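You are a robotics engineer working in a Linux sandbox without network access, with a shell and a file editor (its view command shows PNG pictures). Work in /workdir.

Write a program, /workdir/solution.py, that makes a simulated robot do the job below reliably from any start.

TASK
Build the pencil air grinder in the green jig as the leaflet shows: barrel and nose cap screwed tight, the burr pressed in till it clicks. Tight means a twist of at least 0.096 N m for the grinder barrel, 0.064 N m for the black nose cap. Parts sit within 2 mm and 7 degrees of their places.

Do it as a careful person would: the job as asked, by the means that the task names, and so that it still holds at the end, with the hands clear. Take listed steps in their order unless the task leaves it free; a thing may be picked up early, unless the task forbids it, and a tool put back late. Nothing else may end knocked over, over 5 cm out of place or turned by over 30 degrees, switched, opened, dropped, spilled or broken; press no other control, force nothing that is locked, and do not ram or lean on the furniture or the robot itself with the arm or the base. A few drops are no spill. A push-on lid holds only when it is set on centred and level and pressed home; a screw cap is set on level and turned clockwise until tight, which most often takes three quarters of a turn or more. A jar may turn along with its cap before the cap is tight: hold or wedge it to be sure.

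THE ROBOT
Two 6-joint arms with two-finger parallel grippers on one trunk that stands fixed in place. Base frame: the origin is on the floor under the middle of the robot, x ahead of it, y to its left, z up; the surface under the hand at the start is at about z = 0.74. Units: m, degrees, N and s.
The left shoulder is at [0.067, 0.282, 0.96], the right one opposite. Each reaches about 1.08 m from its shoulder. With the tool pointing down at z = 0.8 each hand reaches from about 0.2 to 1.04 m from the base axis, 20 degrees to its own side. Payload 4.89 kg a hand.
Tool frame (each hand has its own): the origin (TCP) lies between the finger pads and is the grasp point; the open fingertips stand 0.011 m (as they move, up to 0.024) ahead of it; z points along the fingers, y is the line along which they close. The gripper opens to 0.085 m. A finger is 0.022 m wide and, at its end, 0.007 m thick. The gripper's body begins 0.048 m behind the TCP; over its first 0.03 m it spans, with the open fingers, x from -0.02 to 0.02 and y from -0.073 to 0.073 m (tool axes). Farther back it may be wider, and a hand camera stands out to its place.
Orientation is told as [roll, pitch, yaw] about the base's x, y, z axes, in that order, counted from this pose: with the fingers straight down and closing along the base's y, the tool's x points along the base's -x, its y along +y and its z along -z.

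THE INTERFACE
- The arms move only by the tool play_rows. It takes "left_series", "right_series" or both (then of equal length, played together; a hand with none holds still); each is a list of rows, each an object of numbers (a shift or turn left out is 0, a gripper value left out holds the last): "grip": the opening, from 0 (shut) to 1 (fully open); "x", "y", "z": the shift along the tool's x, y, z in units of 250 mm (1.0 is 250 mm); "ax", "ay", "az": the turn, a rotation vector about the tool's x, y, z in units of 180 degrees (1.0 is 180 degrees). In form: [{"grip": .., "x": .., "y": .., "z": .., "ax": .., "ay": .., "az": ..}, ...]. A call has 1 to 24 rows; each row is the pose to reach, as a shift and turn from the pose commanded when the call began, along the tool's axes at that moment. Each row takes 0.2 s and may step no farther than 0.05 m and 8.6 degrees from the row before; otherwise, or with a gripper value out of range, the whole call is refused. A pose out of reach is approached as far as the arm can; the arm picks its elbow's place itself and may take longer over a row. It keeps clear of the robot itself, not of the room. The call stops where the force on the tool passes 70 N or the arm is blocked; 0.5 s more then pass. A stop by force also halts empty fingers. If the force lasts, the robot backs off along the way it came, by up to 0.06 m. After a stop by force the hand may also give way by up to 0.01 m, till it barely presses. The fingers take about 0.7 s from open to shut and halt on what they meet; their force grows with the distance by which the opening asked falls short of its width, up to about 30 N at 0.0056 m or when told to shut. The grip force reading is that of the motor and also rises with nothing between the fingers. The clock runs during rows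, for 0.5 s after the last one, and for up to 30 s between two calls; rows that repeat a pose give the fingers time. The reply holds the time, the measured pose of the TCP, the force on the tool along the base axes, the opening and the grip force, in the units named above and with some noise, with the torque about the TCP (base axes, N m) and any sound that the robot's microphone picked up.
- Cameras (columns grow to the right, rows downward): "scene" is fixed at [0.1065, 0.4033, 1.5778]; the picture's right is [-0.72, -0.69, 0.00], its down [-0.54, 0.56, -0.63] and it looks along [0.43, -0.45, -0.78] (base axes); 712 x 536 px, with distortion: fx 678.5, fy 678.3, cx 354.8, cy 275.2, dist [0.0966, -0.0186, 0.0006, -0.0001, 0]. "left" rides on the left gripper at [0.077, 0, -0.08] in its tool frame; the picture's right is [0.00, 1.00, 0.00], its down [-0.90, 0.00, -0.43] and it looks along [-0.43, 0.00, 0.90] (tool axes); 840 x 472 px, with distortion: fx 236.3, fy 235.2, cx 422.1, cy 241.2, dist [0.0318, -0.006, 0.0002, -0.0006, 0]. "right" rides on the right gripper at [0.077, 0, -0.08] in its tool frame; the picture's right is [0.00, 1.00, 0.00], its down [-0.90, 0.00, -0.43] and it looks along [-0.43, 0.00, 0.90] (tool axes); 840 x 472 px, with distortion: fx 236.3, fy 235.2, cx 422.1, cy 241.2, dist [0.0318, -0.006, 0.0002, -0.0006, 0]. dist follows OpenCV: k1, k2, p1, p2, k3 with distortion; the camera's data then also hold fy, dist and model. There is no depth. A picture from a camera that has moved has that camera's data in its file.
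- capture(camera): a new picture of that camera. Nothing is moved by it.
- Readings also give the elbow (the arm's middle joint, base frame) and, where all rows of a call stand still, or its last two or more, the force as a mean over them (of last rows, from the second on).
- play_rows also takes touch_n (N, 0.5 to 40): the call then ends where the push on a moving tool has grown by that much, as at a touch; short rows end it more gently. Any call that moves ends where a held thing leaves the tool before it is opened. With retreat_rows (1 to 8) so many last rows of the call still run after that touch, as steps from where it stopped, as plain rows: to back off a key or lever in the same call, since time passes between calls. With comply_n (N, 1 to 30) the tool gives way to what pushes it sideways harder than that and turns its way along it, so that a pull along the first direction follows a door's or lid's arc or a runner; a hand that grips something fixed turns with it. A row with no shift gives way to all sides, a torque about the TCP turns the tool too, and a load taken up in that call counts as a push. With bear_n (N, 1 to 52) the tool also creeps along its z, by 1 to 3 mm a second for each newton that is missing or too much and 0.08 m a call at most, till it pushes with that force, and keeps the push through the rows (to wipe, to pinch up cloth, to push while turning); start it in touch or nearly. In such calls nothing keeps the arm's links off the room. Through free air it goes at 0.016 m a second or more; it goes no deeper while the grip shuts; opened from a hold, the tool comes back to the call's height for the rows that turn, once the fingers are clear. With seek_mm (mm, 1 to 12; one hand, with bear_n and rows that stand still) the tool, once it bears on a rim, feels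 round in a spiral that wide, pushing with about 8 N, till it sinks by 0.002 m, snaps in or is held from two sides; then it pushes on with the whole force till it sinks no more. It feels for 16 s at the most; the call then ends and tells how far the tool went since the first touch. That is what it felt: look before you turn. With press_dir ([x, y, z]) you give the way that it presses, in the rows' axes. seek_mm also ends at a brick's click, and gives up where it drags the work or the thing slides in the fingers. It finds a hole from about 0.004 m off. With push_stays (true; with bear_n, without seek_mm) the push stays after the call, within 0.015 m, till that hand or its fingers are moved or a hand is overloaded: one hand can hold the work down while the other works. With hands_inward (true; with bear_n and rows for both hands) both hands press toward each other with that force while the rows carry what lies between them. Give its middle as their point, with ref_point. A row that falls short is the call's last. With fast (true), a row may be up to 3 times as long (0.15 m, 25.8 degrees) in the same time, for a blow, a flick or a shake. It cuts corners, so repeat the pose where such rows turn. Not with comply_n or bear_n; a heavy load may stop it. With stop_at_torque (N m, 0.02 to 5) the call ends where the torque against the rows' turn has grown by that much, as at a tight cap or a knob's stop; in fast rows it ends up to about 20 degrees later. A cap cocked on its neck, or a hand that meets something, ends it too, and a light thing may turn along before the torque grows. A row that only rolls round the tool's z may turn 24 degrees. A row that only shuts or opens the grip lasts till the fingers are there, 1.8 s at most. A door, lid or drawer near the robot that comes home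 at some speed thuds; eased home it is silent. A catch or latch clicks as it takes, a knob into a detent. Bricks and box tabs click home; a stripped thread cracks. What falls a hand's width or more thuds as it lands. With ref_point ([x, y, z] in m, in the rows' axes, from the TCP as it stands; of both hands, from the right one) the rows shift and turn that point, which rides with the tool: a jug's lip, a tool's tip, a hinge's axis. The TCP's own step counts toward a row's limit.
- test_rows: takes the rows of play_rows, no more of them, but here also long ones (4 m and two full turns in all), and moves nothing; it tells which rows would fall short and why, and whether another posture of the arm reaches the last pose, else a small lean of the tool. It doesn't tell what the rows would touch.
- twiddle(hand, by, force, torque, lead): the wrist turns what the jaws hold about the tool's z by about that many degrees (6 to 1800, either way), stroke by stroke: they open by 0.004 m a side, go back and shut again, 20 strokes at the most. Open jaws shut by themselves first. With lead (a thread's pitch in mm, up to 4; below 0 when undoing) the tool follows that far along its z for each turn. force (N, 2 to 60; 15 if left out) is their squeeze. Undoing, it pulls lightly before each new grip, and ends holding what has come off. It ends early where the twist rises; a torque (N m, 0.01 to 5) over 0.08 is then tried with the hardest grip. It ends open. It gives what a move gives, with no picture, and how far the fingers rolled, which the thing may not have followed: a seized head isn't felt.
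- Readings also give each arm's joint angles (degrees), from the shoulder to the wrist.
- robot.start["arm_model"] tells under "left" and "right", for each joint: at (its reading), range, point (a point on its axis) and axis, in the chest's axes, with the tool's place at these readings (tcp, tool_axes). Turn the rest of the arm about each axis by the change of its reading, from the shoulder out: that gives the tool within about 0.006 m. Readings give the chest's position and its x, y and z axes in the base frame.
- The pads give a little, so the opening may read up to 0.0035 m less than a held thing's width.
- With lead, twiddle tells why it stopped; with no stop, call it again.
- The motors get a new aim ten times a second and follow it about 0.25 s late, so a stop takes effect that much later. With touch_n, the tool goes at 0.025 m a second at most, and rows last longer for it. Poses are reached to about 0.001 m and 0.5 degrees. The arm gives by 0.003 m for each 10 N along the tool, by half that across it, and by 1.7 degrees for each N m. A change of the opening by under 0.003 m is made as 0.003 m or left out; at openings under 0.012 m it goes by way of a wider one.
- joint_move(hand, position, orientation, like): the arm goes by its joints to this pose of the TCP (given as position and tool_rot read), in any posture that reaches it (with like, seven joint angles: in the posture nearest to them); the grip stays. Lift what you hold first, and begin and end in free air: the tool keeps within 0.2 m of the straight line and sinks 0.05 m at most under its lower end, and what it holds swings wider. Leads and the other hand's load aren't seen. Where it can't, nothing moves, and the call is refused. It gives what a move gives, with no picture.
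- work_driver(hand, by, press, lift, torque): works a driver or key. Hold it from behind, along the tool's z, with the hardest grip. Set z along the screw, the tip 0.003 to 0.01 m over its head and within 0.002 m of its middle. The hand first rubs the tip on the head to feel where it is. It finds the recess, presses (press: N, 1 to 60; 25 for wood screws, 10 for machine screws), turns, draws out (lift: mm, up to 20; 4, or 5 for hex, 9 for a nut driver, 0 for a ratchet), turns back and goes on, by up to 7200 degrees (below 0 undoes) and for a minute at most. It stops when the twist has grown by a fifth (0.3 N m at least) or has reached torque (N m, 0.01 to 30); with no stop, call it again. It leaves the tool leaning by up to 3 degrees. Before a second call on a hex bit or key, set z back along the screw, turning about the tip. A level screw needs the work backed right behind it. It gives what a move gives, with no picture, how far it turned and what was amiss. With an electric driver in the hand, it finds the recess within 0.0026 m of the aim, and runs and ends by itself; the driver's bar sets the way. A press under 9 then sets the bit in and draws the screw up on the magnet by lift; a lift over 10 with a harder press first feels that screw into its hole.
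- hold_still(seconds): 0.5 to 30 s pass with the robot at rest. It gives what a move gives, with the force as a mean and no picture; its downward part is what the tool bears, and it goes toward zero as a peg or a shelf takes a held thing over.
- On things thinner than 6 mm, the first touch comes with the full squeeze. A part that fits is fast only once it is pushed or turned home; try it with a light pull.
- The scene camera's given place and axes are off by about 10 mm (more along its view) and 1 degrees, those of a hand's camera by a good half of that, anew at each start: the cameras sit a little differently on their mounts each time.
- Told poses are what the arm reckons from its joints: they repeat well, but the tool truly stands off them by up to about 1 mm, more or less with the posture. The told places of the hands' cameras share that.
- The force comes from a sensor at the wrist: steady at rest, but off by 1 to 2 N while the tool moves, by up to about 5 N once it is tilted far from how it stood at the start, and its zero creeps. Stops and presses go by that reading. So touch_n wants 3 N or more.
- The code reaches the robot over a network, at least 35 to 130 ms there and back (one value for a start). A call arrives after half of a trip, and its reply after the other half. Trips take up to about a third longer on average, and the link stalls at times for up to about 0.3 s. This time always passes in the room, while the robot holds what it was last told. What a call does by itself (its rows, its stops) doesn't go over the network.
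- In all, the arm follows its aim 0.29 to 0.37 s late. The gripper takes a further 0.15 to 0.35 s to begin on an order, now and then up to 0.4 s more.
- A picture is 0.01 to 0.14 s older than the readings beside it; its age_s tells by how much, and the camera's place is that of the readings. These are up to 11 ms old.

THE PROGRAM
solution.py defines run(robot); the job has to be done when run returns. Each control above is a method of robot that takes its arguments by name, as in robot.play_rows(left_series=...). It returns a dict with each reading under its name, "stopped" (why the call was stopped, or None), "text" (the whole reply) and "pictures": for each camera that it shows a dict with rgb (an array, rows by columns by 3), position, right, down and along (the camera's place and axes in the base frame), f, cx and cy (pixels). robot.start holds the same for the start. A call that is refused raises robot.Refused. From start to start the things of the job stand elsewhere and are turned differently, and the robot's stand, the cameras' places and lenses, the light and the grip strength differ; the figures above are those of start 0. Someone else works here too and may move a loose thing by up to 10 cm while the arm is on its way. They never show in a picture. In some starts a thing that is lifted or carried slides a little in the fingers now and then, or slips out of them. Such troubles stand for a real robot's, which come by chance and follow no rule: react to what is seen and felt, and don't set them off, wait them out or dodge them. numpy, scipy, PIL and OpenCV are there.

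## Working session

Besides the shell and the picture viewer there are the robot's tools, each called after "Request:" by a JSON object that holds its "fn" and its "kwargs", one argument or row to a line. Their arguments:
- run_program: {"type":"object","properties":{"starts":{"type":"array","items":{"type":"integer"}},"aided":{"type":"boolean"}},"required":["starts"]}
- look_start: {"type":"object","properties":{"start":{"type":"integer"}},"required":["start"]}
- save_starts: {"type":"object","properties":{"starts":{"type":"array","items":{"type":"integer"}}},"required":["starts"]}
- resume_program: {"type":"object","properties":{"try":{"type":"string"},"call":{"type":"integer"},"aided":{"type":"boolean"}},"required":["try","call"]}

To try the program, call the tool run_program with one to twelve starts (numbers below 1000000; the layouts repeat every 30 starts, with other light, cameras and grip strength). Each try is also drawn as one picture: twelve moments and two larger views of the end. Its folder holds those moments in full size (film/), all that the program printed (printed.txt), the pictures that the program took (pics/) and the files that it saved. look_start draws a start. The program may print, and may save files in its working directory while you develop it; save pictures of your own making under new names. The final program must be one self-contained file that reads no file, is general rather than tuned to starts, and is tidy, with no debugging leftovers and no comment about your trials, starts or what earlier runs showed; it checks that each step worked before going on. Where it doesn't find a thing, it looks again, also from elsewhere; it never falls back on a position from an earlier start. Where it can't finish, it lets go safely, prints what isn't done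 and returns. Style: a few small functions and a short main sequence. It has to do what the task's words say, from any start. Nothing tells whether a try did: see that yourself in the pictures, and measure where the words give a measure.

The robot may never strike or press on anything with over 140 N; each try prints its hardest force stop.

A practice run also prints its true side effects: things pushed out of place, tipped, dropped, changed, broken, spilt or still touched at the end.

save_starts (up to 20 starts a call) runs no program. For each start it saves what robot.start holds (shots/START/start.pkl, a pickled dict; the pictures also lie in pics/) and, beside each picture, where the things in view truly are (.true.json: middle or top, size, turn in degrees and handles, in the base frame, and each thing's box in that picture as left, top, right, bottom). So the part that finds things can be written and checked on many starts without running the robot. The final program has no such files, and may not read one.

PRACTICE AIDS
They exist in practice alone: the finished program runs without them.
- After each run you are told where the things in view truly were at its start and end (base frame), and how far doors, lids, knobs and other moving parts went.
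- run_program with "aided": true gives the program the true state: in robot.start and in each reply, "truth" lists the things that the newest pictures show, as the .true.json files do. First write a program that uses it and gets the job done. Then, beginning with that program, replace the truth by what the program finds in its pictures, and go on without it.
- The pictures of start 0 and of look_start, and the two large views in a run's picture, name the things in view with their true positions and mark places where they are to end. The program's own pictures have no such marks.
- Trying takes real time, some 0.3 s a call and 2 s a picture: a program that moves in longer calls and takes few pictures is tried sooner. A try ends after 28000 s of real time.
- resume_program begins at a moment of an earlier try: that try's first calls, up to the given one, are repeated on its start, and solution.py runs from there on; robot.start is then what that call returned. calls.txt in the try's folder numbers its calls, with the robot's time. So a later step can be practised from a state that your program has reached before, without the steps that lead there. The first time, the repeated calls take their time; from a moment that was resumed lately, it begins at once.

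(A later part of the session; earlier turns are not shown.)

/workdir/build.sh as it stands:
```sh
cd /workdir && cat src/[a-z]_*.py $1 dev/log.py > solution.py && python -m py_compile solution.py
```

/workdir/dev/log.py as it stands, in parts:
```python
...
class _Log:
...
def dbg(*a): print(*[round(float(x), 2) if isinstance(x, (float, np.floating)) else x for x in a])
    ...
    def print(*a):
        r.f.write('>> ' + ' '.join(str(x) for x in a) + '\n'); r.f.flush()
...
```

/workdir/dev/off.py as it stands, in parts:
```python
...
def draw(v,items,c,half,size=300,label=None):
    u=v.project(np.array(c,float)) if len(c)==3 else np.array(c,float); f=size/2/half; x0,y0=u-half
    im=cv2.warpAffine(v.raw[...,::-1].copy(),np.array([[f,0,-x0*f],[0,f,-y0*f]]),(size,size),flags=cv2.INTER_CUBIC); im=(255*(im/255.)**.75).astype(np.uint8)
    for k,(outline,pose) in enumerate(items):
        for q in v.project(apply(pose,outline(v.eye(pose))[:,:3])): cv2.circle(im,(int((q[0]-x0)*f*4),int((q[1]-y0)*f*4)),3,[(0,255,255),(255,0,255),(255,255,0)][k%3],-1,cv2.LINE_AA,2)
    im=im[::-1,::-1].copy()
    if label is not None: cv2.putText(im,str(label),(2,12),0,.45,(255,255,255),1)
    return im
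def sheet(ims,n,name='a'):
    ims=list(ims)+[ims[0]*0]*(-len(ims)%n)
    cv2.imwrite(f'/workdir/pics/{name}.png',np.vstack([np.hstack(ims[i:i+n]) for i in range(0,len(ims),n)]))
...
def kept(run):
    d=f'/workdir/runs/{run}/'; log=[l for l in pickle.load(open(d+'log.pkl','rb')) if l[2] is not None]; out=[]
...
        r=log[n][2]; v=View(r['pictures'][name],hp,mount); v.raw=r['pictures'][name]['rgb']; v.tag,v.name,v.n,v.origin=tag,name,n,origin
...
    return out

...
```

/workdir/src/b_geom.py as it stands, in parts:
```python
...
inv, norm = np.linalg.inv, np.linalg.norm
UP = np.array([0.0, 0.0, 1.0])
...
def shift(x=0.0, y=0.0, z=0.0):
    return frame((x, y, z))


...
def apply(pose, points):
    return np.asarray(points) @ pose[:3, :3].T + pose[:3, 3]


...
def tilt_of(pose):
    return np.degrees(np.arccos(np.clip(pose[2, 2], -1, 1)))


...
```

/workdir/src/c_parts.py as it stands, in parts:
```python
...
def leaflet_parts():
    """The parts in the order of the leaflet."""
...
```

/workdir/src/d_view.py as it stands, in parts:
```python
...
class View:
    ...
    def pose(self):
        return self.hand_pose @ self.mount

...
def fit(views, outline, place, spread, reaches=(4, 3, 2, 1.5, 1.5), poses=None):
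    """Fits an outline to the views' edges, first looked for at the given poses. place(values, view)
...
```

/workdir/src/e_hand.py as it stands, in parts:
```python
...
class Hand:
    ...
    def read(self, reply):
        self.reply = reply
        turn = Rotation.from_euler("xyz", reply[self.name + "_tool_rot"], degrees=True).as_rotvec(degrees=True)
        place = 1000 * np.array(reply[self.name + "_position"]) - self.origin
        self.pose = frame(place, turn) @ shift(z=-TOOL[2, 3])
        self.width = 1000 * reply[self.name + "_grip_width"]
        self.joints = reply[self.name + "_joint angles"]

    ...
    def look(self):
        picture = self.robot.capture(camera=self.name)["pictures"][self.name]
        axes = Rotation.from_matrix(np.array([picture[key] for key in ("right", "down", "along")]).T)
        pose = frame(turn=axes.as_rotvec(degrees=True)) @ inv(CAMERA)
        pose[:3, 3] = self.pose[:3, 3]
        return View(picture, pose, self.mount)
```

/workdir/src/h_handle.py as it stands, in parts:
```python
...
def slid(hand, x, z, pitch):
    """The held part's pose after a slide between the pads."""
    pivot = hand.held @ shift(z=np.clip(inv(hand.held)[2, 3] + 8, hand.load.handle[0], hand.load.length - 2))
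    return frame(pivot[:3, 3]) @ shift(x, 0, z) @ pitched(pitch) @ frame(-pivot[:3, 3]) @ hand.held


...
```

```bash
cd /workdir && cat src/h_handle.py dev/log.py dev/off.py
```

```text
# ---------------------------------------------------------------- handling parts

def grasps(part):
    """Ways to take a part as it rests, best first: poses of the hand in the part's frame."""
    _, _, level, yaw, tilt = part.rest
    if tilt == 0:
        yield from (shift(z=part.hold) @ yawed(turn) for turn in YAWS)
        return
    middle = apply(part.pose, np.mean(part.handle[:2]) * UP)
    room = middle[2] - level - 0.8
    depth = min(4, room / 2)
    ways = [(0, pitch) for pitch in (28, 20, 0)] + [(turn, 0) for turn in YAWS[1:13]]
    for (turn, pitch), flip, slide in product(ways, (180, 0), (0, 5, -5)):
        sin, _, cos = pitched(pitch)[:3, 2]
        aside = max(0, 11 - (room - depth * cos) / (sin + 1e-6))    # keeps the pad's corner off the table
        if abs(aside + slide) < 9.5:
            pose = frame(middle) @ yawed(yaw + turn) @ pitched(pitch) @ shift(-aside - slide, 0, -depth) @ yawed(flip)
            yield inv(part.pose) @ pose


def choose_grasp(bench, part):
    hand, heights = bench.hand, bench.heights([part])
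    for grasp in grasps(part):
        points = apply(inv(grasp), part.surface)
        width = 2 * abs(points[(points[:, 2] > 2) & (abs(points[:, 0]) < 12), 1]).max()
        for opening in width + 14, width + 7:
            pose = part.pose @ grasp
            if hand.posture(at_height(pose, 130))[2] and clearance(hand.shape(pose, opening), heights) > 0:
                return grasp, opening
    raise Trouble(f"there is no room for the fingers at the {part.name}")


def take(bench, part):
    """Finds a part and takes hold of it; False if that did not work out."""
    top_view = locate(bench, part)
    hand = bench.hand
    grasp, opening = choose_grasp(bench, part)
    above = at_height(part.pose @ grasp, apply(part.pose, part.surface)[:, 2].max() + 14)
    bench.travel(above, opening)
    hand.move(above, step=25)
    view = hand.look()
    rest, quality = refine([view], part, part.rest)
    dbg('pre', rest - part.rest, quality)
    if quality < 0.35:
        return False
    part.rest = refine([top_view, view], part, part.rest)[0]
    dbg_truth(hand, part, part.pose)
    pose = part.pose @ grasp
    hand.move(at_height(pose, above[2, 3] - 6))
    if not hand.lower(pose[2, 3], 2.5):
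        hand.lift(0.5)
    if hand.pose[2, 3] < pose[2, 3] + 2.5:
        hand.grip(0)
    if not 2 < hand.width < opening - 3:
        let_go(hand, opening)
        return False
    x, _, z = (inv(hand.pose) @ pose)[:3, 3]
    hand.load, hand.held, part.post = part, shift(x, 0, z) @ inv(grasp), None
    dbg('held', x, z, hand.width)
    return True


def let_go(hand, opening=None):
    hand.grip(opening or hand.width + 10)
    hand.lift(30)


def slid(hand, x, z, pitch):
    """The held part's pose after a slide between the pads."""
    pivot = hand.held @ shift(z=np.clip(inv(hand.held)[2, 3] + 8, hand.load.handle[0], hand.load.length - 2))
    return frame(pivot[:3, 3]) @ shift(x, 0, z) @ pitched(pitch) @ frame(-pivot[:3, 3]) @ hand.held


def seen_in_hand(hand):
    """How the held part shows against the pose that it should have: shift along x and z, and pitch."""
    view, results = hand.look(), []
    for guess in np.array(list(product([0], (0, -4, -8), (0, -10, 10, -20, 20, -30, 30)))):
        values, quality = fit([view], hand.load.outline, lambda v, _: shift(y=v[3]) @ slid(hand, *guess + v[:3]), [1.5, 2, 6, 0.7])
        results.append((quality - 0.03 * guess.any(), *guess + values[:3]))
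    dbg('in hand', np.array(results[0]), np.array(max(results)))
    dbg_truth(hand, hand.load, hand.pose @ hand.held)
    return np.array(max(results)[1:])


def put_down(bench, turn_it=True):
    """Sets the held part on a free spot of the table, as near to upright as the hand can turn it."""
    hand, part = bench.hand, bench.hand.load
    heights = bench.heights([part])
    room = ndimage.distance_transform_edt(heights == 0, CELL)
    merit = 4 * np.minimum(room, 70) - norm(GRID - (-110, 30 * hand.side, 0), axis=2)
    x, y, _ = GRID.reshape(-1, 3)[merit.argmax()]
    tilt = np.degrees(np.arctan2(hand.held[0, 2], hand.held[2, 2]))
    pitches = [-tilt, np.sign(tilt) * 90 - tilt, 0] if turn_it else [0]
    for pitch, yaw in product(pitches, sorted(YAWS, key=lambda yaw: abs(abs(yaw) - 75 * (abs(tilt) > 30)))):
        pose = shift(x, y) @ yawed(yaw) @ pitched(pitch)
        pose = shift(z=-apply(pose @ hand.held, part.surface)[:, 2].min()) @ pose
        if abs(pitch) < 75 and hand.posture(pose)[2] and clearance(hand.shape(pose, hand.width + 12), heights) > -6:
            break
    dbg('put down', x, y, yaw, pitch)
    bench.travel(pose)
    hand.move(shift(z=14) @ pose, step=25)
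    hand.lower(pose[2, 3] - 8, force=3)
    placed = hand.pose @ hand.held
    let_go(hand)
    part.rest = None
    middle = apply(placed, part.length / 2 * UP) * (1, 1, 0)
    if not examine(bench, part, middle):
        search(bench, part, middle[:2])


def work_axis(bench):
    """Where the top of the work stands, as the hand at work sees it."""
    built = [part for part in bench.parts if part.home]
    if not built:
        return np.zeros(2)
    top = max(built, key=lambda part: part.seat + part.length)
    end = np.vstack([circle(radius, top.length - 0.6) for radius in (top.sections[-1][2], top.bores[1])])
    view = bench.look_down((0, 0))
    axis, quality = fit([view], lambda _: end, lambda v, _: shift(*v, SOCKET_FLOOR + top.seat), [2, 2], (3, 2, 1.5, 1.5))
    dbg('axis', axis, quality)
    dbg_truth(bench.hand, top, shift(*axis, SOCKET_FLOOR + top.seat))
    dbg_truth(bench.hand, built[-1], shift(*axis, SOCKET_FLOOR + built[-1].seat))
    return axis


def insert(bench, part, axis):
    """Lowers the held part into or over the work, shifting it where it catches; True once it is down."""
    hand = bench.hand
    start, floor = hand.aim, hand.aim[2, 3] - (hand.aim @ hand.held)[2, 3] + SOCKET_FLOOR
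    shifts = [frame()] + [frame(yawed(yaw_of(start) + angle)[:3, 0] * radius) for radius in (0.9, 1.8)
                          for angle in (0, 180, 60, 240, 120, 300)]
    if part is bench.parts[0]:
        shifts = [way @ yawed(turn) for way in shifts[:3] for turn in np.arange(-30, 30, 7.5)]
    loose = 8 if part.twist or part is bench.parts[-1] else 1.5    # what is left to screw or press
    for way in shifts:
        hand.play(between(hand.aim, at_height(way @ start, hand.aim[2, 3]), 1) * 1)
        for force in 4, 7:
            for z, step in (part.entry - 2, 1), (part.seat + loose + 1, 2.5), (part.seat - 4, 1):
                if hand.aim[2, 3] > floor + z and not hand.lower(floor + z, step, force):
                    break
            dbg('stopped at', hand.pose[2, 3] - floor, part.entry, part.seat)
            if hand.pose[2, 3] - floor < part.seat + loose:
                return True
        hand.lift(3)
    hand.lift(start[2, 3] - hand.aim[2, 3])
    return False


def screw_tight(hand, part):
    hand.play([hand.aim] * 5, bear_n=5)
    hand.load = None
    for _ in range(4):
        hand.read(hand.robot.twiddle(hand=hand.name, by=1500, force=20, torque=part.twist, lead=1.2))
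        hand.lose_aim()
        dbg('twiddle', (hand.pose @ hand.held)[2, 3] - SOCKET_FLOOR)
        if "rose to the torque" in hand.reply["text"]:
            return
    raise Trouble(f"the {part.name} does not get tight")


def press_home(hand, part):
    for force in 15, 28, 40:
        hand.play([hand.aim] * 10, bear_n=force)
        hand.lose_aim()
        dbg('press', (hand.pose @ hand.held)[2, 3] - SOCKET_FLOOR)
        if "click" in hand.reply["text"]:
            return


def try_fitting(bench, part):
    """One go at a part; False if it had to be set down or was not got hold of."""
    hand = bench.hand_for(part.rest)
    axis = work_axis(bench)
    if not take(bench, part):
        return False
    hand = bench.hand
    before = seen_in_hand(hand)
    hand.lift(15)
    if part.rest[4] and part.sections[0][2] > 3:
        put_down(bench, abs(hand.held[1, 2]) < 0.1)
        return False
    heights = bench.heights([other for other in bench.parts if other.home or other is part])
    poses = [shift(*axis, SOCKET_FLOOR + part.seat) @ yawed(yaw - yaw_of(inv(hand.held))) @ inv(hand.held) for yaw in YAWS]
    seated = next(pose for pose in poses if hand.posture(shift(z=80) @ pose)[2] and clearance(hand.shape(pose, 40), heights) > 0)
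    above = shift(z=part.entry - part.seat + 4) @ seated
    bench.travel(above)
    slide = seen_in_hand(hand) - before
    if norm(slide / (1.2, 2, 5)) > 1:
        dbg('SLIDE', slide)
        hand.held = slid(hand, *slide)
        put_down(bench)
        return False
    hand.move(above, step=10)
    if not insert(bench, part, axis):
        put_down(bench)
        return False
    if part.twist:
        screw_tight(hand, part)
    elif part is bench.parts[-1]:
        press_home(hand, part)
    let_go(hand, 2 * part.handle[2] + 10)
    part.rest, part.home = np.r_[axis, SOCKET_FLOOR + part.seat, 0, 0], True
    return True


def fit_part(bench, part):
    dbg('=====', part.name)
    for _ in range(5):
        try:
            if try_fitting(bench, part):
                return
        except Dropped:
            dbg('DROPPED')
            bench.hand.grip(30)
            search(bench, part, bench.hand.pose[:2, 3])
    raise Trouble(f"the {part.name} would not go in")


def run(robot):
    bench = Bench(robot)
    survey(bench)
    for part in bench.parts:
        fit_part(bench, part)
    work_axis(bench)
    bench.park(bench.hand)

# ---- development wrapper
import pickle as _pk, time as _tm, traceback as _tb
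np.set_printoptions(precision=2, suppress=True, linewidth=170)
class _Log:
    def __init__(s, robot):
        s._r, s.start, s.Refused, s.log = robot, robot.start, robot.Refused, [('start', {}, robot.start)]
        s.f = open('trace.txt', 'w'); s.truth = robot.start.get('truth'); s.n = 0
    def __getattr__(s, name):
        def call(**kw):
            try: r = getattr(s._r, name)(**kw)
            except s.Refused as e:
                s.f.write(f'REFUSED {name} {e}\n'); s.log.append((name, kw, None)); raise
            s.log.append((name, kw, r)); s.n += 1
            if r.get('truth'): s.truth = r['truth']
            h = kw.get('hand') or ('left' if 'left_series' in kw else 'right' if 'right_series' in kw else getattr(s, 'h', 'right') if name == 'hold_still' and 'h' in s.__dict__ else None)
            o = {k: (len(v) if k.endswith('series') else v) for k, v in kw.items()}
            t = ''
            if h and h + '_position' in r:
                s.h = h
                t = f"t{r['time']} {h[0]} {(1000*np.array(r[h+'_position'])).round(1).tolist()} {r[h+'_tool_rot']} F{r[h+'_ft_force']} T{r[h+'_wrist_torque']} w{1000*r[h+'_grip_width']:.1f} g{r[h+'_grasp_force']}"
            ex = [l.replace("the force on the tool changed by as much as was asked; the commanded pose now lies on the row's line, as far along as the tool got", 'touch') for l in r['text'].split('\n') if not l.startswith(('left_', 'right_', 'chest', 'time', 'left joints', 'right joints', 'taken'))]
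            s.f.write(f"#{s.n} {'' if name=='play_rows' else name} {' '.join(f'{k[:6]}={v}' for k,v in o.items())} {t} {' | '.join(ex)}\n"); s.f.flush()
            return r
        return call
def dbg(*a): print(*[round(float(x), 2) if isinstance(x, (float, np.floating)) else x for x in a])
def dbg_truth(hand, part, pose):
    c = apply(pose, part.length / 2 * UP) + hand.origin
    ts = [t for t in LOG.truth or [] if t['name'].endswith(part.name.split()[-1])]
    if ts:
        t = min(ts, key=lambda t: norm(np.array(t['centre']) * 1000 - c)); dbg('   truth-est', part.name, (np.array(t['centre']) * 1000 - c).round(1), 'tilt', t['tilt'], tilt_of(pose), 'yaw', t['yaw'])
KEEP = []; _look = Hand.look
def look(h):
    v = _look(h); KEEP.append((_tb.extract_stack()[-2].name + '<' + _tb.extract_stack()[-3].name + ' ' + (h.load.name if h.load else ''), h.name, LOG.n, v.hand_pose, v.mount, h.origin.copy(), h.held if h.load else None)); return v
Hand.look = look
_run = run
def run(robot):
    global print, LOG
    LOG = r = _Log(robot); t0 = _tm.time()
    import builtins
    def print(*a):
        r.f.write('>> ' + ' '.join(str(x) for x in a) + '\n'); r.f.flush()
    try: _run(r)
    except Exception: print(_tb.format_exc()); builtins.print(_tb.format_exc()[-600:])
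    _pk.dump(KEEP, open('keep.pkl', 'wb')); _pk.dump(r.log, open('log.pkl', 'wb')); builtins.print('real', round(_tm.time() - t0), 'cpu', round(_tm.process_time()))
import glob,pickle,sys,os
exec(''.join(open(f).read() for f in sorted(glob.glob('/workdir/src/*.py'))))
np.set_printoptions(precision=2,suppress=True,linewidth=170)
class Fake:
    def __init__(s,start): s.start=start
    def capture(s,camera): return s.r
def views_of(run,mounts={}):
    log=pickle.load(open(glob.glob(f'/workdir/runs/{run}'+'*'*(run[-1]!='/'))[0]+'/log.pkl','rb'))
    f=Fake(log[0][2]); H={n:Hand(f,n) for n in('left','right')}; out={}; i=0
    for n,kw,r in log[1:]:
        if r is None: continue
        i+=1
        if 'left_position' in r:
            for h in H.values(): h.read(r)
        if n=='capture' and kw['camera'] in H:
            f.r=r; h=H[kw['camera']]; h.mount=mounts.get(h.name,CAMERA); v=h.look(); v.raw=r['pictures'][h.name]['rgb']; v.truth=r.get('truth'); v.name=h.name; v.width=h.width; v.pic=r['pictures'][h.name]; v.other=H['left' if h.name=='right' else 'right'].pose; v.gf=h.reply[h.name+'_grasp_force']; out[i]=v
    return out
def draw(v,items,c,half,size=300,label=None):
    u=v.project(np.array(c,float)) if len(c)==3 else np.array(c,float); f=size/2/half; x0,y0=u-half
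    im=cv2.warpAffine(v.raw[...,::-1].copy(),np.array([[f,0,-x0*f],[0,f,-y0*f]]),(size,size),flags=cv2.INTER_CUBIC); im=(255*(im/255.)**.75).astype(np.uint8)
    for k,(outline,pose) in enumerate(items):
        for q in v.project(apply(pose,outline(v.eye(pose))[:,:3])): cv2.circle(im,(int((q[0]-x0)*f*4),int((q[1]-y0)*f*4)),3,[(0,255,255),(255,0,255),(255,255,0)][k%3],-1,cv2.LINE_AA,2)
    im=im[::-1,::-1].copy()
    if label is not None: cv2.putText(im,str(label),(2,12),0,.45,(255,255,255),1)
    return im
def sheet(ims,n,name='a'):
    ims=list(ims)+[ims[0]*0]*(-len(ims)%n)
    cv2.imwrite(f'/workdir/pics/{name}.png',np.vstack([np.hstack(ims[i:i+n]) for i in range(0,len(ims),n)]))
M0={'right':CAMERA@frame([3.9,-1.26,-2.9],[.36,.76,.29]),'left':CAMERA@frame([1.48,-.64,6.7],[-.225,.52,-.36])}
M1={'right':M0['right']@frame([.55,.1,.2],[.04,-.1,.03]),'left':M0['left']@frame([.9,.2,1.55],[.28,-.25,.2])}

def kept(run):
    d=f'/workdir/runs/{run}/'; log=[l for l in pickle.load(open(d+'log.pkl','rb')) if l[2] is not None]; out=[]
    for tag,name,n,hp,mount,origin,*more in pickle.load(open(d+'keep.pkl','rb')):
        r=log[n][2]; v=View(r['pictures'][name],hp,mount); v.raw=r['pictures'][name]['rgb']; v.tag,v.name,v.n,v.origin=tag,name,n,origin
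        v.truth=r.get('truth'); v.truth0=log[0][2].get('truth'); v.held=more[0] if more else None; out.append(v)
    return out

def dbg(*a): print(*[round(float(x), 2) if isinstance(x, (float, np.floating)) else x for x in a])
```

```bash
cd /workdir && ls runs | tr '\n' ' ' && cat > dev/t7.py <<'E'
exec(open('/workdir/dev/off.py').read())
ims=[]
for run in ['010_start0','010_start1','010_start14']:
    for v in kept(run):
        if v.held is not None:
            p=leaflet_parts()[0]
            ims.append(draw(v,[],apply(v.hand_pose,(0,0,-5)),70,280,f'{run[4:]} {v.n}'))
            if len(ims)%5==1: ims.append(draw(v,[(p.outline,v.hand_pose@v.held)],apply(v.hand_pose,(0,0,-5)),70,280,f'{run[4:]} {v.n}'))
sheet(ims[:20],5)
E
python dev/t7.py
```

```text
003_start6 004_start0 005_start0 006_start0 007_start0 008_start0 008_start1 009_start1 009_start10 009_start11 009_start14 009_start15 009_start17 009_start19 009_start21 009_start27 009_start6 009_start7 009_start9 010_start0 010_start1 010_start10 010_start14 010_start27 010_start6 
```

View /workdir/pics/a.png

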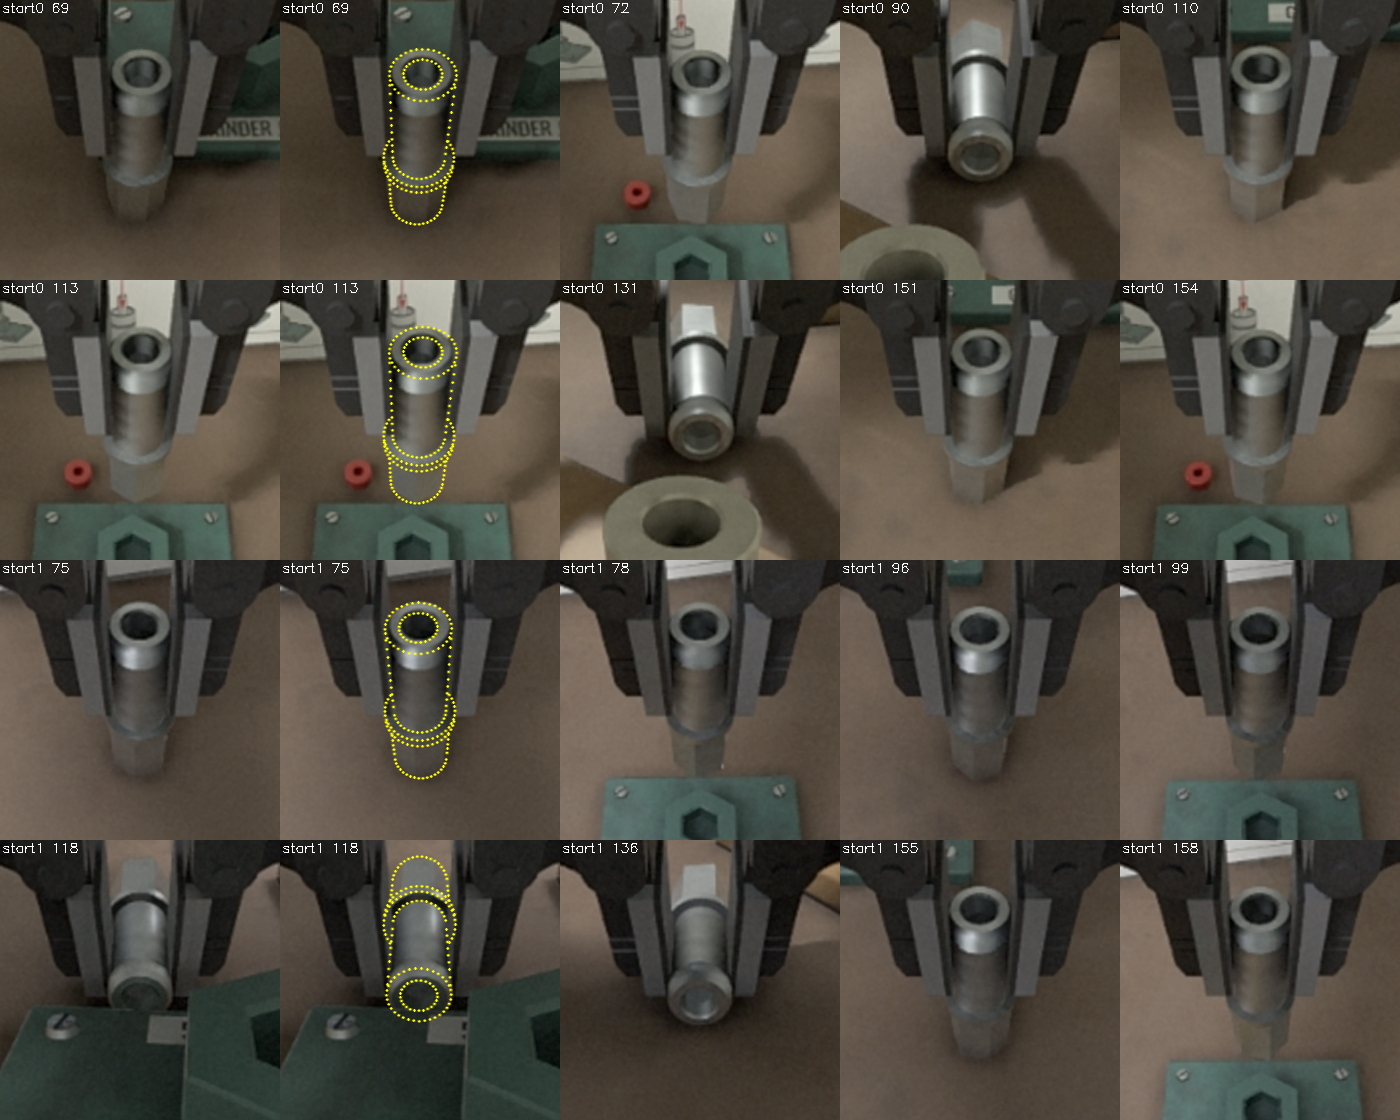

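```bash
cd /workdir && cat > dev/t7.py <<'E'
exec(open('/workdir/dev/off.py').read())
for v in kept('010_start0'):
    if v.n in (69,90):
        for t in v.truth:
            if 'stem' in t['name'] or v.n==69: print(t)
E
python dev/t7.py; grep -n "" runs/010_start27/trace.txt | sed -n '1,200p' | cut -c1-190 | grep -v capture | awk 'NR>60 && NR<130'
```

```text
{'name': 'inlet stem', 'centre': [0.544, 0.066, 0.772], 'size': [0.021, 0.021, 0.064], 'yaw': -69.0, 'tilt': 0, 'foot_top_z': [0.74, 0.804]}
{'name': 'green seal', 'centre': [0.452, 0.257, 0.763], 'size': [0.021, 0.02, 0.004], 'yaw': -58.0, 'tilt': 0, 'foot_top_z': [0.761, 0.765]}
{'name': 'ribbed throttle sleeve', 'centre': [0.532, 0.241, 0.771], 'size': [0.022, 0.021, 0.02], 'yaw': -58.0, 'tilt': 0, 'foot_top_z': [0.761, 0.781]}
{'name': 'green seal', 'centre': [0.51, 0.163, 0.763], 'size': [0.021, 0.02, 0.004], 'yaw': -58.0, 'tilt': 0, 'foot_top_z': [0.761, 0.765]}
{'name': 'red end plate', 'centre': [0.653, 0.056, 0.747], 'size': [0.016, 0.016, 0.014], 'yaw': -12.0, 'tilt': 0, 'foot_top_z': [0.74, 0.754]}
{'name': 'vaned rotor', 'centre': [0.561, 0.194, 0.793], 'size': [0.011, 0.011, 0.076], 'yaw': -58.0, 'tilt': 0, 'foot_top_z': [0.755, 0.831]}
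{'name': 'brass liner', 'centre': [0.503, 0.288, 0.775], 'size': [0.016, 0.015, 0.028], 'yaw': -58.0, 'tilt': 0, 'foot_top_z': [0.761, 0.789]}
{'name': 'blue-sealed bearing', 'centre': [0.451, -0.027, 0.765], 'size': [0.016, 0.015, 0.008], 'yaw': -108.0, 'tilt': 0, 'foot_top_z': [0.761, 0.769]}
{'name': 'white silencer', 'centre': [0.508, -0.046, 0.768], 'size': [0.016, 0.015, 0.014], 'yaw': -108.0, 'tilt': 0, 'foot_top_z': [0.761, 0.775]}
{'name': 'grinder barrel', 'centre': [0.475, -0.15, 0.797], 'size': [0.02, 0.02, 0.073], 'yaw': -108.0, 'tilt': 0, 'foot_top_z': [0.761, 0.834]}
{'name': 'black nose cap', 'centre': [0.417, -0.132, 0.769], 'size': [0.021, 0.02, 0.016], 'yaw': -108.0, 'tilt': 0, 'foot_top_z': [0.761, 0.777]}
{'name': 'golden burr', 'centre': [0.435, -0.079, 0.772], 'size': [0.006, 0.006, 0.04], 'yaw': -108.0, 'tilt': 0, 'foot_top_z': [0.752, 0.792]}
{'name': 'left parts board', 'centre': [0.506, 0.225, 0.752], 'size': [0.16, 0.11, 0.024], 'yaw': -58.0, 'tilt': 0, 'foot_top_z': [0.74, 0.764]}
{'name': 'right parts board', 'centre': [0.463, -0.089, 0.752], 'size': [0.16, 0.11, 0.024], 'yaw': -108.0, 'tilt': 0, 'foot_top_z': [0.74, 0.764]}
{'name': 'leaflet', 'centre': [0.854, -0.045, 0.873], 'size': [0.42, 0.193, 0.265], 'yaw': -86.0, 'tilt': 0, 'foot_top_z': [0.74, 1.005]}
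{'name': 'inlet stem', 'centre': [0.487, 0.051, 0.75], 'size': [0.021, 0.021, 0.064], 'yaw': -163.0, 'tilt': 94, 'foot_top_z': [0.735, 0.765]}
85:#69  right_=1 t141.1 r [855.2, -26.9, 768.7] [-0.2, 0.8, 178.9] F[0.6, 0.3, 0.5] T[-0.03, 0.09, 0.02] w15.2 g41.1 
86:>> held 0.08 0.05 15.2
88:>> in hand [ 0.09 -0.5   1.18  3.14] [  0.3   -0.39  -3.03 -28.01]
89:>>    truth-est inlet stem [ 0.1 -0.4  0.1] tilt 95 94.49 yaw -94.0
90:#71  right_=3 t142.7 r [855.5, -26.8, 784.1] [-0.2, 0.8, 178.9] F[0.7, 0.6, -1.0] T[-0.09, 0.07, -0.01] w15.2 g40.7 
91:>> put down -110 -30 -75 5.29
92:#72  right_=24 t148.5 r [712.8, -45.2, 876.4] [1.5, 1.4, 12.1] F[0.5, 0.1, -0.3] T[0.01, 0.06, 0.02] w15.2 g40.2 
93:#73  right_=12 t151.6 r [637.5, -56.3, 876.8] [0.1, 5.3, -75.0] F[0.3, 0.7, -0.6] T[-0.08, 0.04, 0.02] w15.2 g41.2 
94:#74  right_=5 t153.3 r [637.8, -56.1, 783.8] [0.1, 5.3, -74.9] F[-0.1, 0.6, -0.1] T[-0.07, -0.02, 0.01] w15.2 g40.9 
95:#75  right_=22 touch_=3 t157.3 r [638.1, -56.1, 770.2] [0.1, 5.2, -74.9] F[0.5, 0.9, 0.9] T[-0.12, 0.05, 0.03] w15.2 g40.7 stopped in row 18 (right hand): touch
96:#76  right_=1 t158.5 r [638.1, -56.1, 770.2] [0.1, 5.2, -74.9] F[0.7, 0.9, 0.4] T[-0.12, 0.08, 0.02] w25.2 g0.1 
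97:#77  right_=5 t160.2 r [638.1, -56.3, 800.2] [0.1, 5.2, -74.9] F[0.2, 0.6, 0.1] T[-0.08, 0.02, -0.01] w25.2 g0.0 
98:#78  right_=13 t163.4 r [724.2, -66.9, 870.2] [0.0, 0.3, 0.0] F[0.0, 0.5, 0.0] T[-0.09, -0.01, 0.01] w50.3 g0.0 
100:>> strays [[-102.0, -56.0, 0.76]]
101:#80  right_=6 t165.4 r [645.3, -79.8, 870.8] [0.1, 0.1, 0.0] F[1.0, 0.4, 0.0] T[-0.05, 0.13, 0.0] w50.3 g0.1 
103:>> recognise [[0.7, 0.7, -106.04, -43.06, 0.0, 104.52, 95.19], [0.67, 0.67, -106.03, -43.12, 0.0, 104.58, 95.93], [0.66, 0.66, -105.77, -43.02, 0.0, 105.29, 94.64]]
104:#82  right_=6 t169.6 r [722.8, -66.0, 870.7] [0.1, 0.2, 0.0] F[0.2, 0.3, 0.0] T[-0.05, 0.02, 0.01] w29.2 g0.0 
106:>> confirm [-0.15 -0.1   0.   -0.17 -0.08] 0.59
107:#84  right_=13 t173.0 r [634.9, -44.2, 872.9] [0.4, -28.1, -75.5] F[1.3, -0.6, 0.1] T[0.09, 0.16, -0.05] w29.2 g0.1 
108:#85  right_=5 t174.6 r [634.7, -44.7, 797.4] [0.2, -28.1, -75.9] F[0.9, -0.4, -0.2] T[0.03, 0.11, -0.01] w29.2 g0.1 
110:>> pre [ 0.16 -0.6   0.    0.58 -1.84] 0.68
111:>>    truth-est inlet stem [ 1.2 -0.5 -0.1] tilt 95 94.91 yaw 12.0
112:#87  right_=2 t175.8 r [635.2, -44.4, 791.5] [-0.1, -27.6, -75.3] F[0.9, 0.0, 0.0] T[0.0, 0.12, -0.02] w29.2 g0.1 
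113:#88  right_=10 touch_=4 t178.5 r [635.1, -44.3, 766.7] [-0.1, -27.6, -75.3] F[1.3, -0.2, -0.1] T[0.02, 0.16, -0.04] w29.2 g0.0 
114:#89  right_=1 t179.9 r [635.1, -44.2, 766.8] [-0.1, -27.6, -75.3] F[1.0, 0.0, 0.2] T[0.01, 0.14, -0.03] w15.2 g40.7 
115:>> held 0.46 -0.31 15.2
117:>> in hand [ 0.16 -0.23 -0.13 -3.76] [ 0.22  0.73 -8.47  4.18]
118:>>    truth-est inlet stem [ 0.9 -0.6 -0.1] tilt 95 94.79 yaw 12.0
119:#91  right_=3 t181.6 r [634.7, -44.8, 781.7] [-0.1, -27.6, -75.2] F[1.2, -0.3, -1.7] T[0.01, 0.13, -0.05] w15.2 g40.9 
120:>> put down -110 -30 -60 67.19
121:#92  right_=17 t185.6 r [648.5, -73.6, 901.4] [0.4, 67.3, -59.8] F[2.5, 2.5, 3.1] T[-0.59, -0.15, 0.4] w15.2 g41.1 
122:#93  right_=5 t187.3 r [648.3, -73.3, 807.8] [0.3, 67.2, -59.9] F[2.2, 2.6, 3.9] T[-0.69, -0.23, 0.38] w15.2 g40.6 
123:#94  right_=22 touch_=3 t191.1 r [648.0, -73.9, 794.8] [0.3, 67.2, -59.9] F[3.1, 2.1, 4.3] T[-0.6, -0.15, 0.43] w15.2 g40.1 stopped in row 16 (right hand): touch
124:#95  right_=1 t192.4 r [648.1, -73.9, 794.8] [0.3, 67.2, -59.9] F[2.8, 1.8, 4.2] T[-0.58, -0.16, 0.39] w25.5 g0.0 
125:#96  right_=5 t194.0 r [648.2, -73.9, 824.3] [0.3, 67.2, -59.9] F[2.6, 2.4, 3.5] T[-0.52, -0.12, 0.39] w25.5 g0.0 
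126:#97  right_=17 t198.1 r [720.7, -56.0, 870.3] [-0.1, 0.1, -0.2] F[0.2, 0.1, 1.1] T[-0.03, 0.03, 0.01] w49.6 g0.0 
128:>> strays [[-108.0, -32.0, 0.68]]
129:#99  right_=8 t200.5 r [639.4, -56.6, 870.5] [-0.1, 0.1, -0.2] F[1.0, 0.1, 0.1] T[0.0, 0.14, 0.0] w49.6 g0.2 
131:>> recognise [[0.58, 0.58, -108.78, -32.86, 0.0, 0.0, 0.0], [0.33, 0.33, -110.72, -31.86, 0.0, 0.0, 180.0], [0.23, 0.33, -107.85, -34.15, 0.0, 305.55, 22.05]]
132:#101  right_=8 t204.8 r [720.3, -55.2, 870.4] [-0.1, 0.1, -0.2] F[0.2, 1.0, 0.5] T[-0.15, 0.03, 0.0] w29.6 g0.1 
134:>> confirm [-0.36  0.48  0.    0.    0.  ] 0.51
135:#103  right_=8 t207.2 r [637.9, -57.0, 870.7] [-0.1, 0.1, -0.2] F[1.1, 0.7, 0.2] T[-0.08, 0.15, 0.0] w29.6 g0.1 
136:#104  right_=3 t208.5 r [638.0, -56.9, 841.4] [-0.1, 0.1, -0.2] F[0.2, 0.6, 0.9] T[-0.08, 0.02, 0.01] w29.6 g0.1 
138:>> pre [ 0.77 -0.6   0.    0.    0.  ] 0.61
139:>>    truth-est inlet stem [0.6 0.2 0.4] tilt 0 0.0 yaw 63.0
140:#106  right_=2 t209.7 r [637.9, -56.8, 835.4] [-0.1, 0.1, -0.2] F[0.8, 0.6, 1.0] T[-0.08, 0.1, 0.02] w29.6 g0.2 
141:#107  right_=12 touch_=4 t212.7 r [638.6, -57.2, 805.4] [-0.1, 0.1, -0.2] F[0.6, -0.3, 0.5] T[0.05, 0.07, 0.01] w29.6 g0.0 
142:#108  right_=1 t214.2 r [638.6, -57.2, 805.4] [-0.1, 0.1, 0.3] F[0.9, 0.0, 0.8] T[0.02, 0.1, 0.02] w15.5 g40.3 
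143:>> held -0.12 0.2 15.5
145:>> in hand [ 0.33  0.6  -0.16  2.12] [ 0.47  0.17 -5.05 33.74]
146:>>    truth-est inlet stem [0.6 0.3 0.4] tilt 0 0.14 yaw 63.0
147:#110  right_=3 t215.8 r [638.5, -57.8, 820.5] [-0.1, 0.1, 0.3] F[0.5, 0.6, -0.8] T[-0.08, 0.07, 0.0] w15.5 g41.0 
148:#111  right_=10 t218.5 r [746.7, -24.7, 912.2] [0.2, 0.0, 0.3] F[0.6, 0.5, -0.8] T[-0.07, 0.08, 0.01] w15.5 g40.3 
150:>> in hand [ 0.31  0.9   0.3  -2.09] [  0.36  -0.26   0.15 -38.96]
151:>>    truth-est inlet stem [ 0.4 -0.4  0.6] tilt 0 0.2 yaw 63.0
152:>> SLIDE [ -0.43   5.19 -72.7 ]
153:>> put down -110 -30 -60 72.7
154:#113  right_=16 t222.7 r [648.9, -74.3, 899.2] [-0.5, 72.7, -60.3] F[3.0, 2.8, 3.5] T[-0.63, -0.22, 0.49] w15.5 g40.9 
155:#114  right_=5 t224.4 r [648.9, -73.8, 806.1] [-0.3, 72.7, -60.1] F[2.6, 2.2, 3.9] T[-0.67, -0.27, 0.41] w15.5 g41.0 
156:#115  right_=23 touch_=3 t229.8 r [648.9, -74.1, 785.2] [-0.9, 72.6, -60.4] F[3.7, 1.9, 5.3] T[-0.83, -0.33, 0.5] w15.5 g40.5 stopped in row 23 (right hand): touch
157:#116  right_=1 t231.1 r [648.5, -73.7, 785.3] [0.7, 72.6, -59.2] F[4.4, 2.2, 5.0] T[-0.67, -0.25, 0.58] w25.5 g0.0 
158:#117  right_=5 t232.8 r [648.4, -74.0, 815.5] [0.7, 72.7, -59.4] F[2.5, 2.8, 3.8] T[-0.56, -0.18, 0.42] w25.5 g0.1 
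159:#118  right_=17 t236.8 r [725.5, -63.4, 871.1] [0.0, 0.2, 0.1] F[0.1, 0.3, 0.2] T[-0.04, 0.02, 0.0] w50.3 g0.2 
161:>> strays [[-116.0, -26.0, 0.75]]
162:#120  right_=8 t239.2 r [630.3, -50.5, 870.8] [0.0, 0.1, 0.1] F[0.2, 0.5, 0.1] T[-0.06, 0.02, 0.0] w50.3 g0.1 
164:>> recognise [[0.58, 0.58, -108.41, -37.31, 0.0, 303.64, 93.45], [0.57, 0.57, -108.49, -37.38, 0.0, 304.52, 96.58], [0.56, 0.56, -108.53, -37.52, 0.0, 304.31, 95.15]]
165:#122  right_=8 t243.5 r [720.4, -59.7, 870.5] [0.0, 0.2, 0.1] F[0.4, 0.8, -0.2] T[-0.11, 0.04, 0.0] w29.6 g0.1 
167:>> confirm [-0.12  0.14  0.   -1.01  6.2 ] 0.63
168:#124  right_=19 t248.1 r [651.7, -81.3, 873.4] [-0.4, -27.9, 123.6] F[1.5, 1.6, 2.1] T[-0.3, 0.11, 0.12] w29.6 g0.1 
```

```bash
cd /workdir && cat > dev/aid.py <<'E'

def seen_in_hand(hand):
    view = hand.look(); part = hand.load
    c = apply(hand.pose @ hand.held, part.length / 2 * UP) + hand.origin
    ts = [t for t in LOG.truth or [] if t['name'].endswith(part.name.split()[-1])]
    t = min(ts, key=lambda t: norm(np.array(t['centre']) * 1000 - c))
    d = hand.pose[:3, :3].T @ (np.array(t['centre']) * 1000 - c)
    tilt = t['tilt'] - tilt_of(hand.pose @ hand.held)
    dbg('TRUE in hand', part.name, d.round(1), round(tilt, 1))
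    if abs(tilt) < 3: return np.array([d[0] * 0.7, d[2] * 0.7, 0])
    res = []
    for s in (1, -1):
        e = apply(slid(hand, 0, 0, s * tilt), part.length / 2 * UP) - apply(hand.held, part.length / 2 * UP)
        g = np.array([d[0] - e[0], d[2] - e[2], s * tilt])
        values, q = fit([view], part.outline, lambda v, _: shift(y=v[3]) @ slid(hand, *g + v[:3]), [.7, .7, .5, 0.7])
        res.append((q, *g))
    dbg('  signs', np.array(res).round(2).tolist())
    return np.array(max(res)[1:])
E
sh build.sh dev/aid.py
```

```text
(no output)
```

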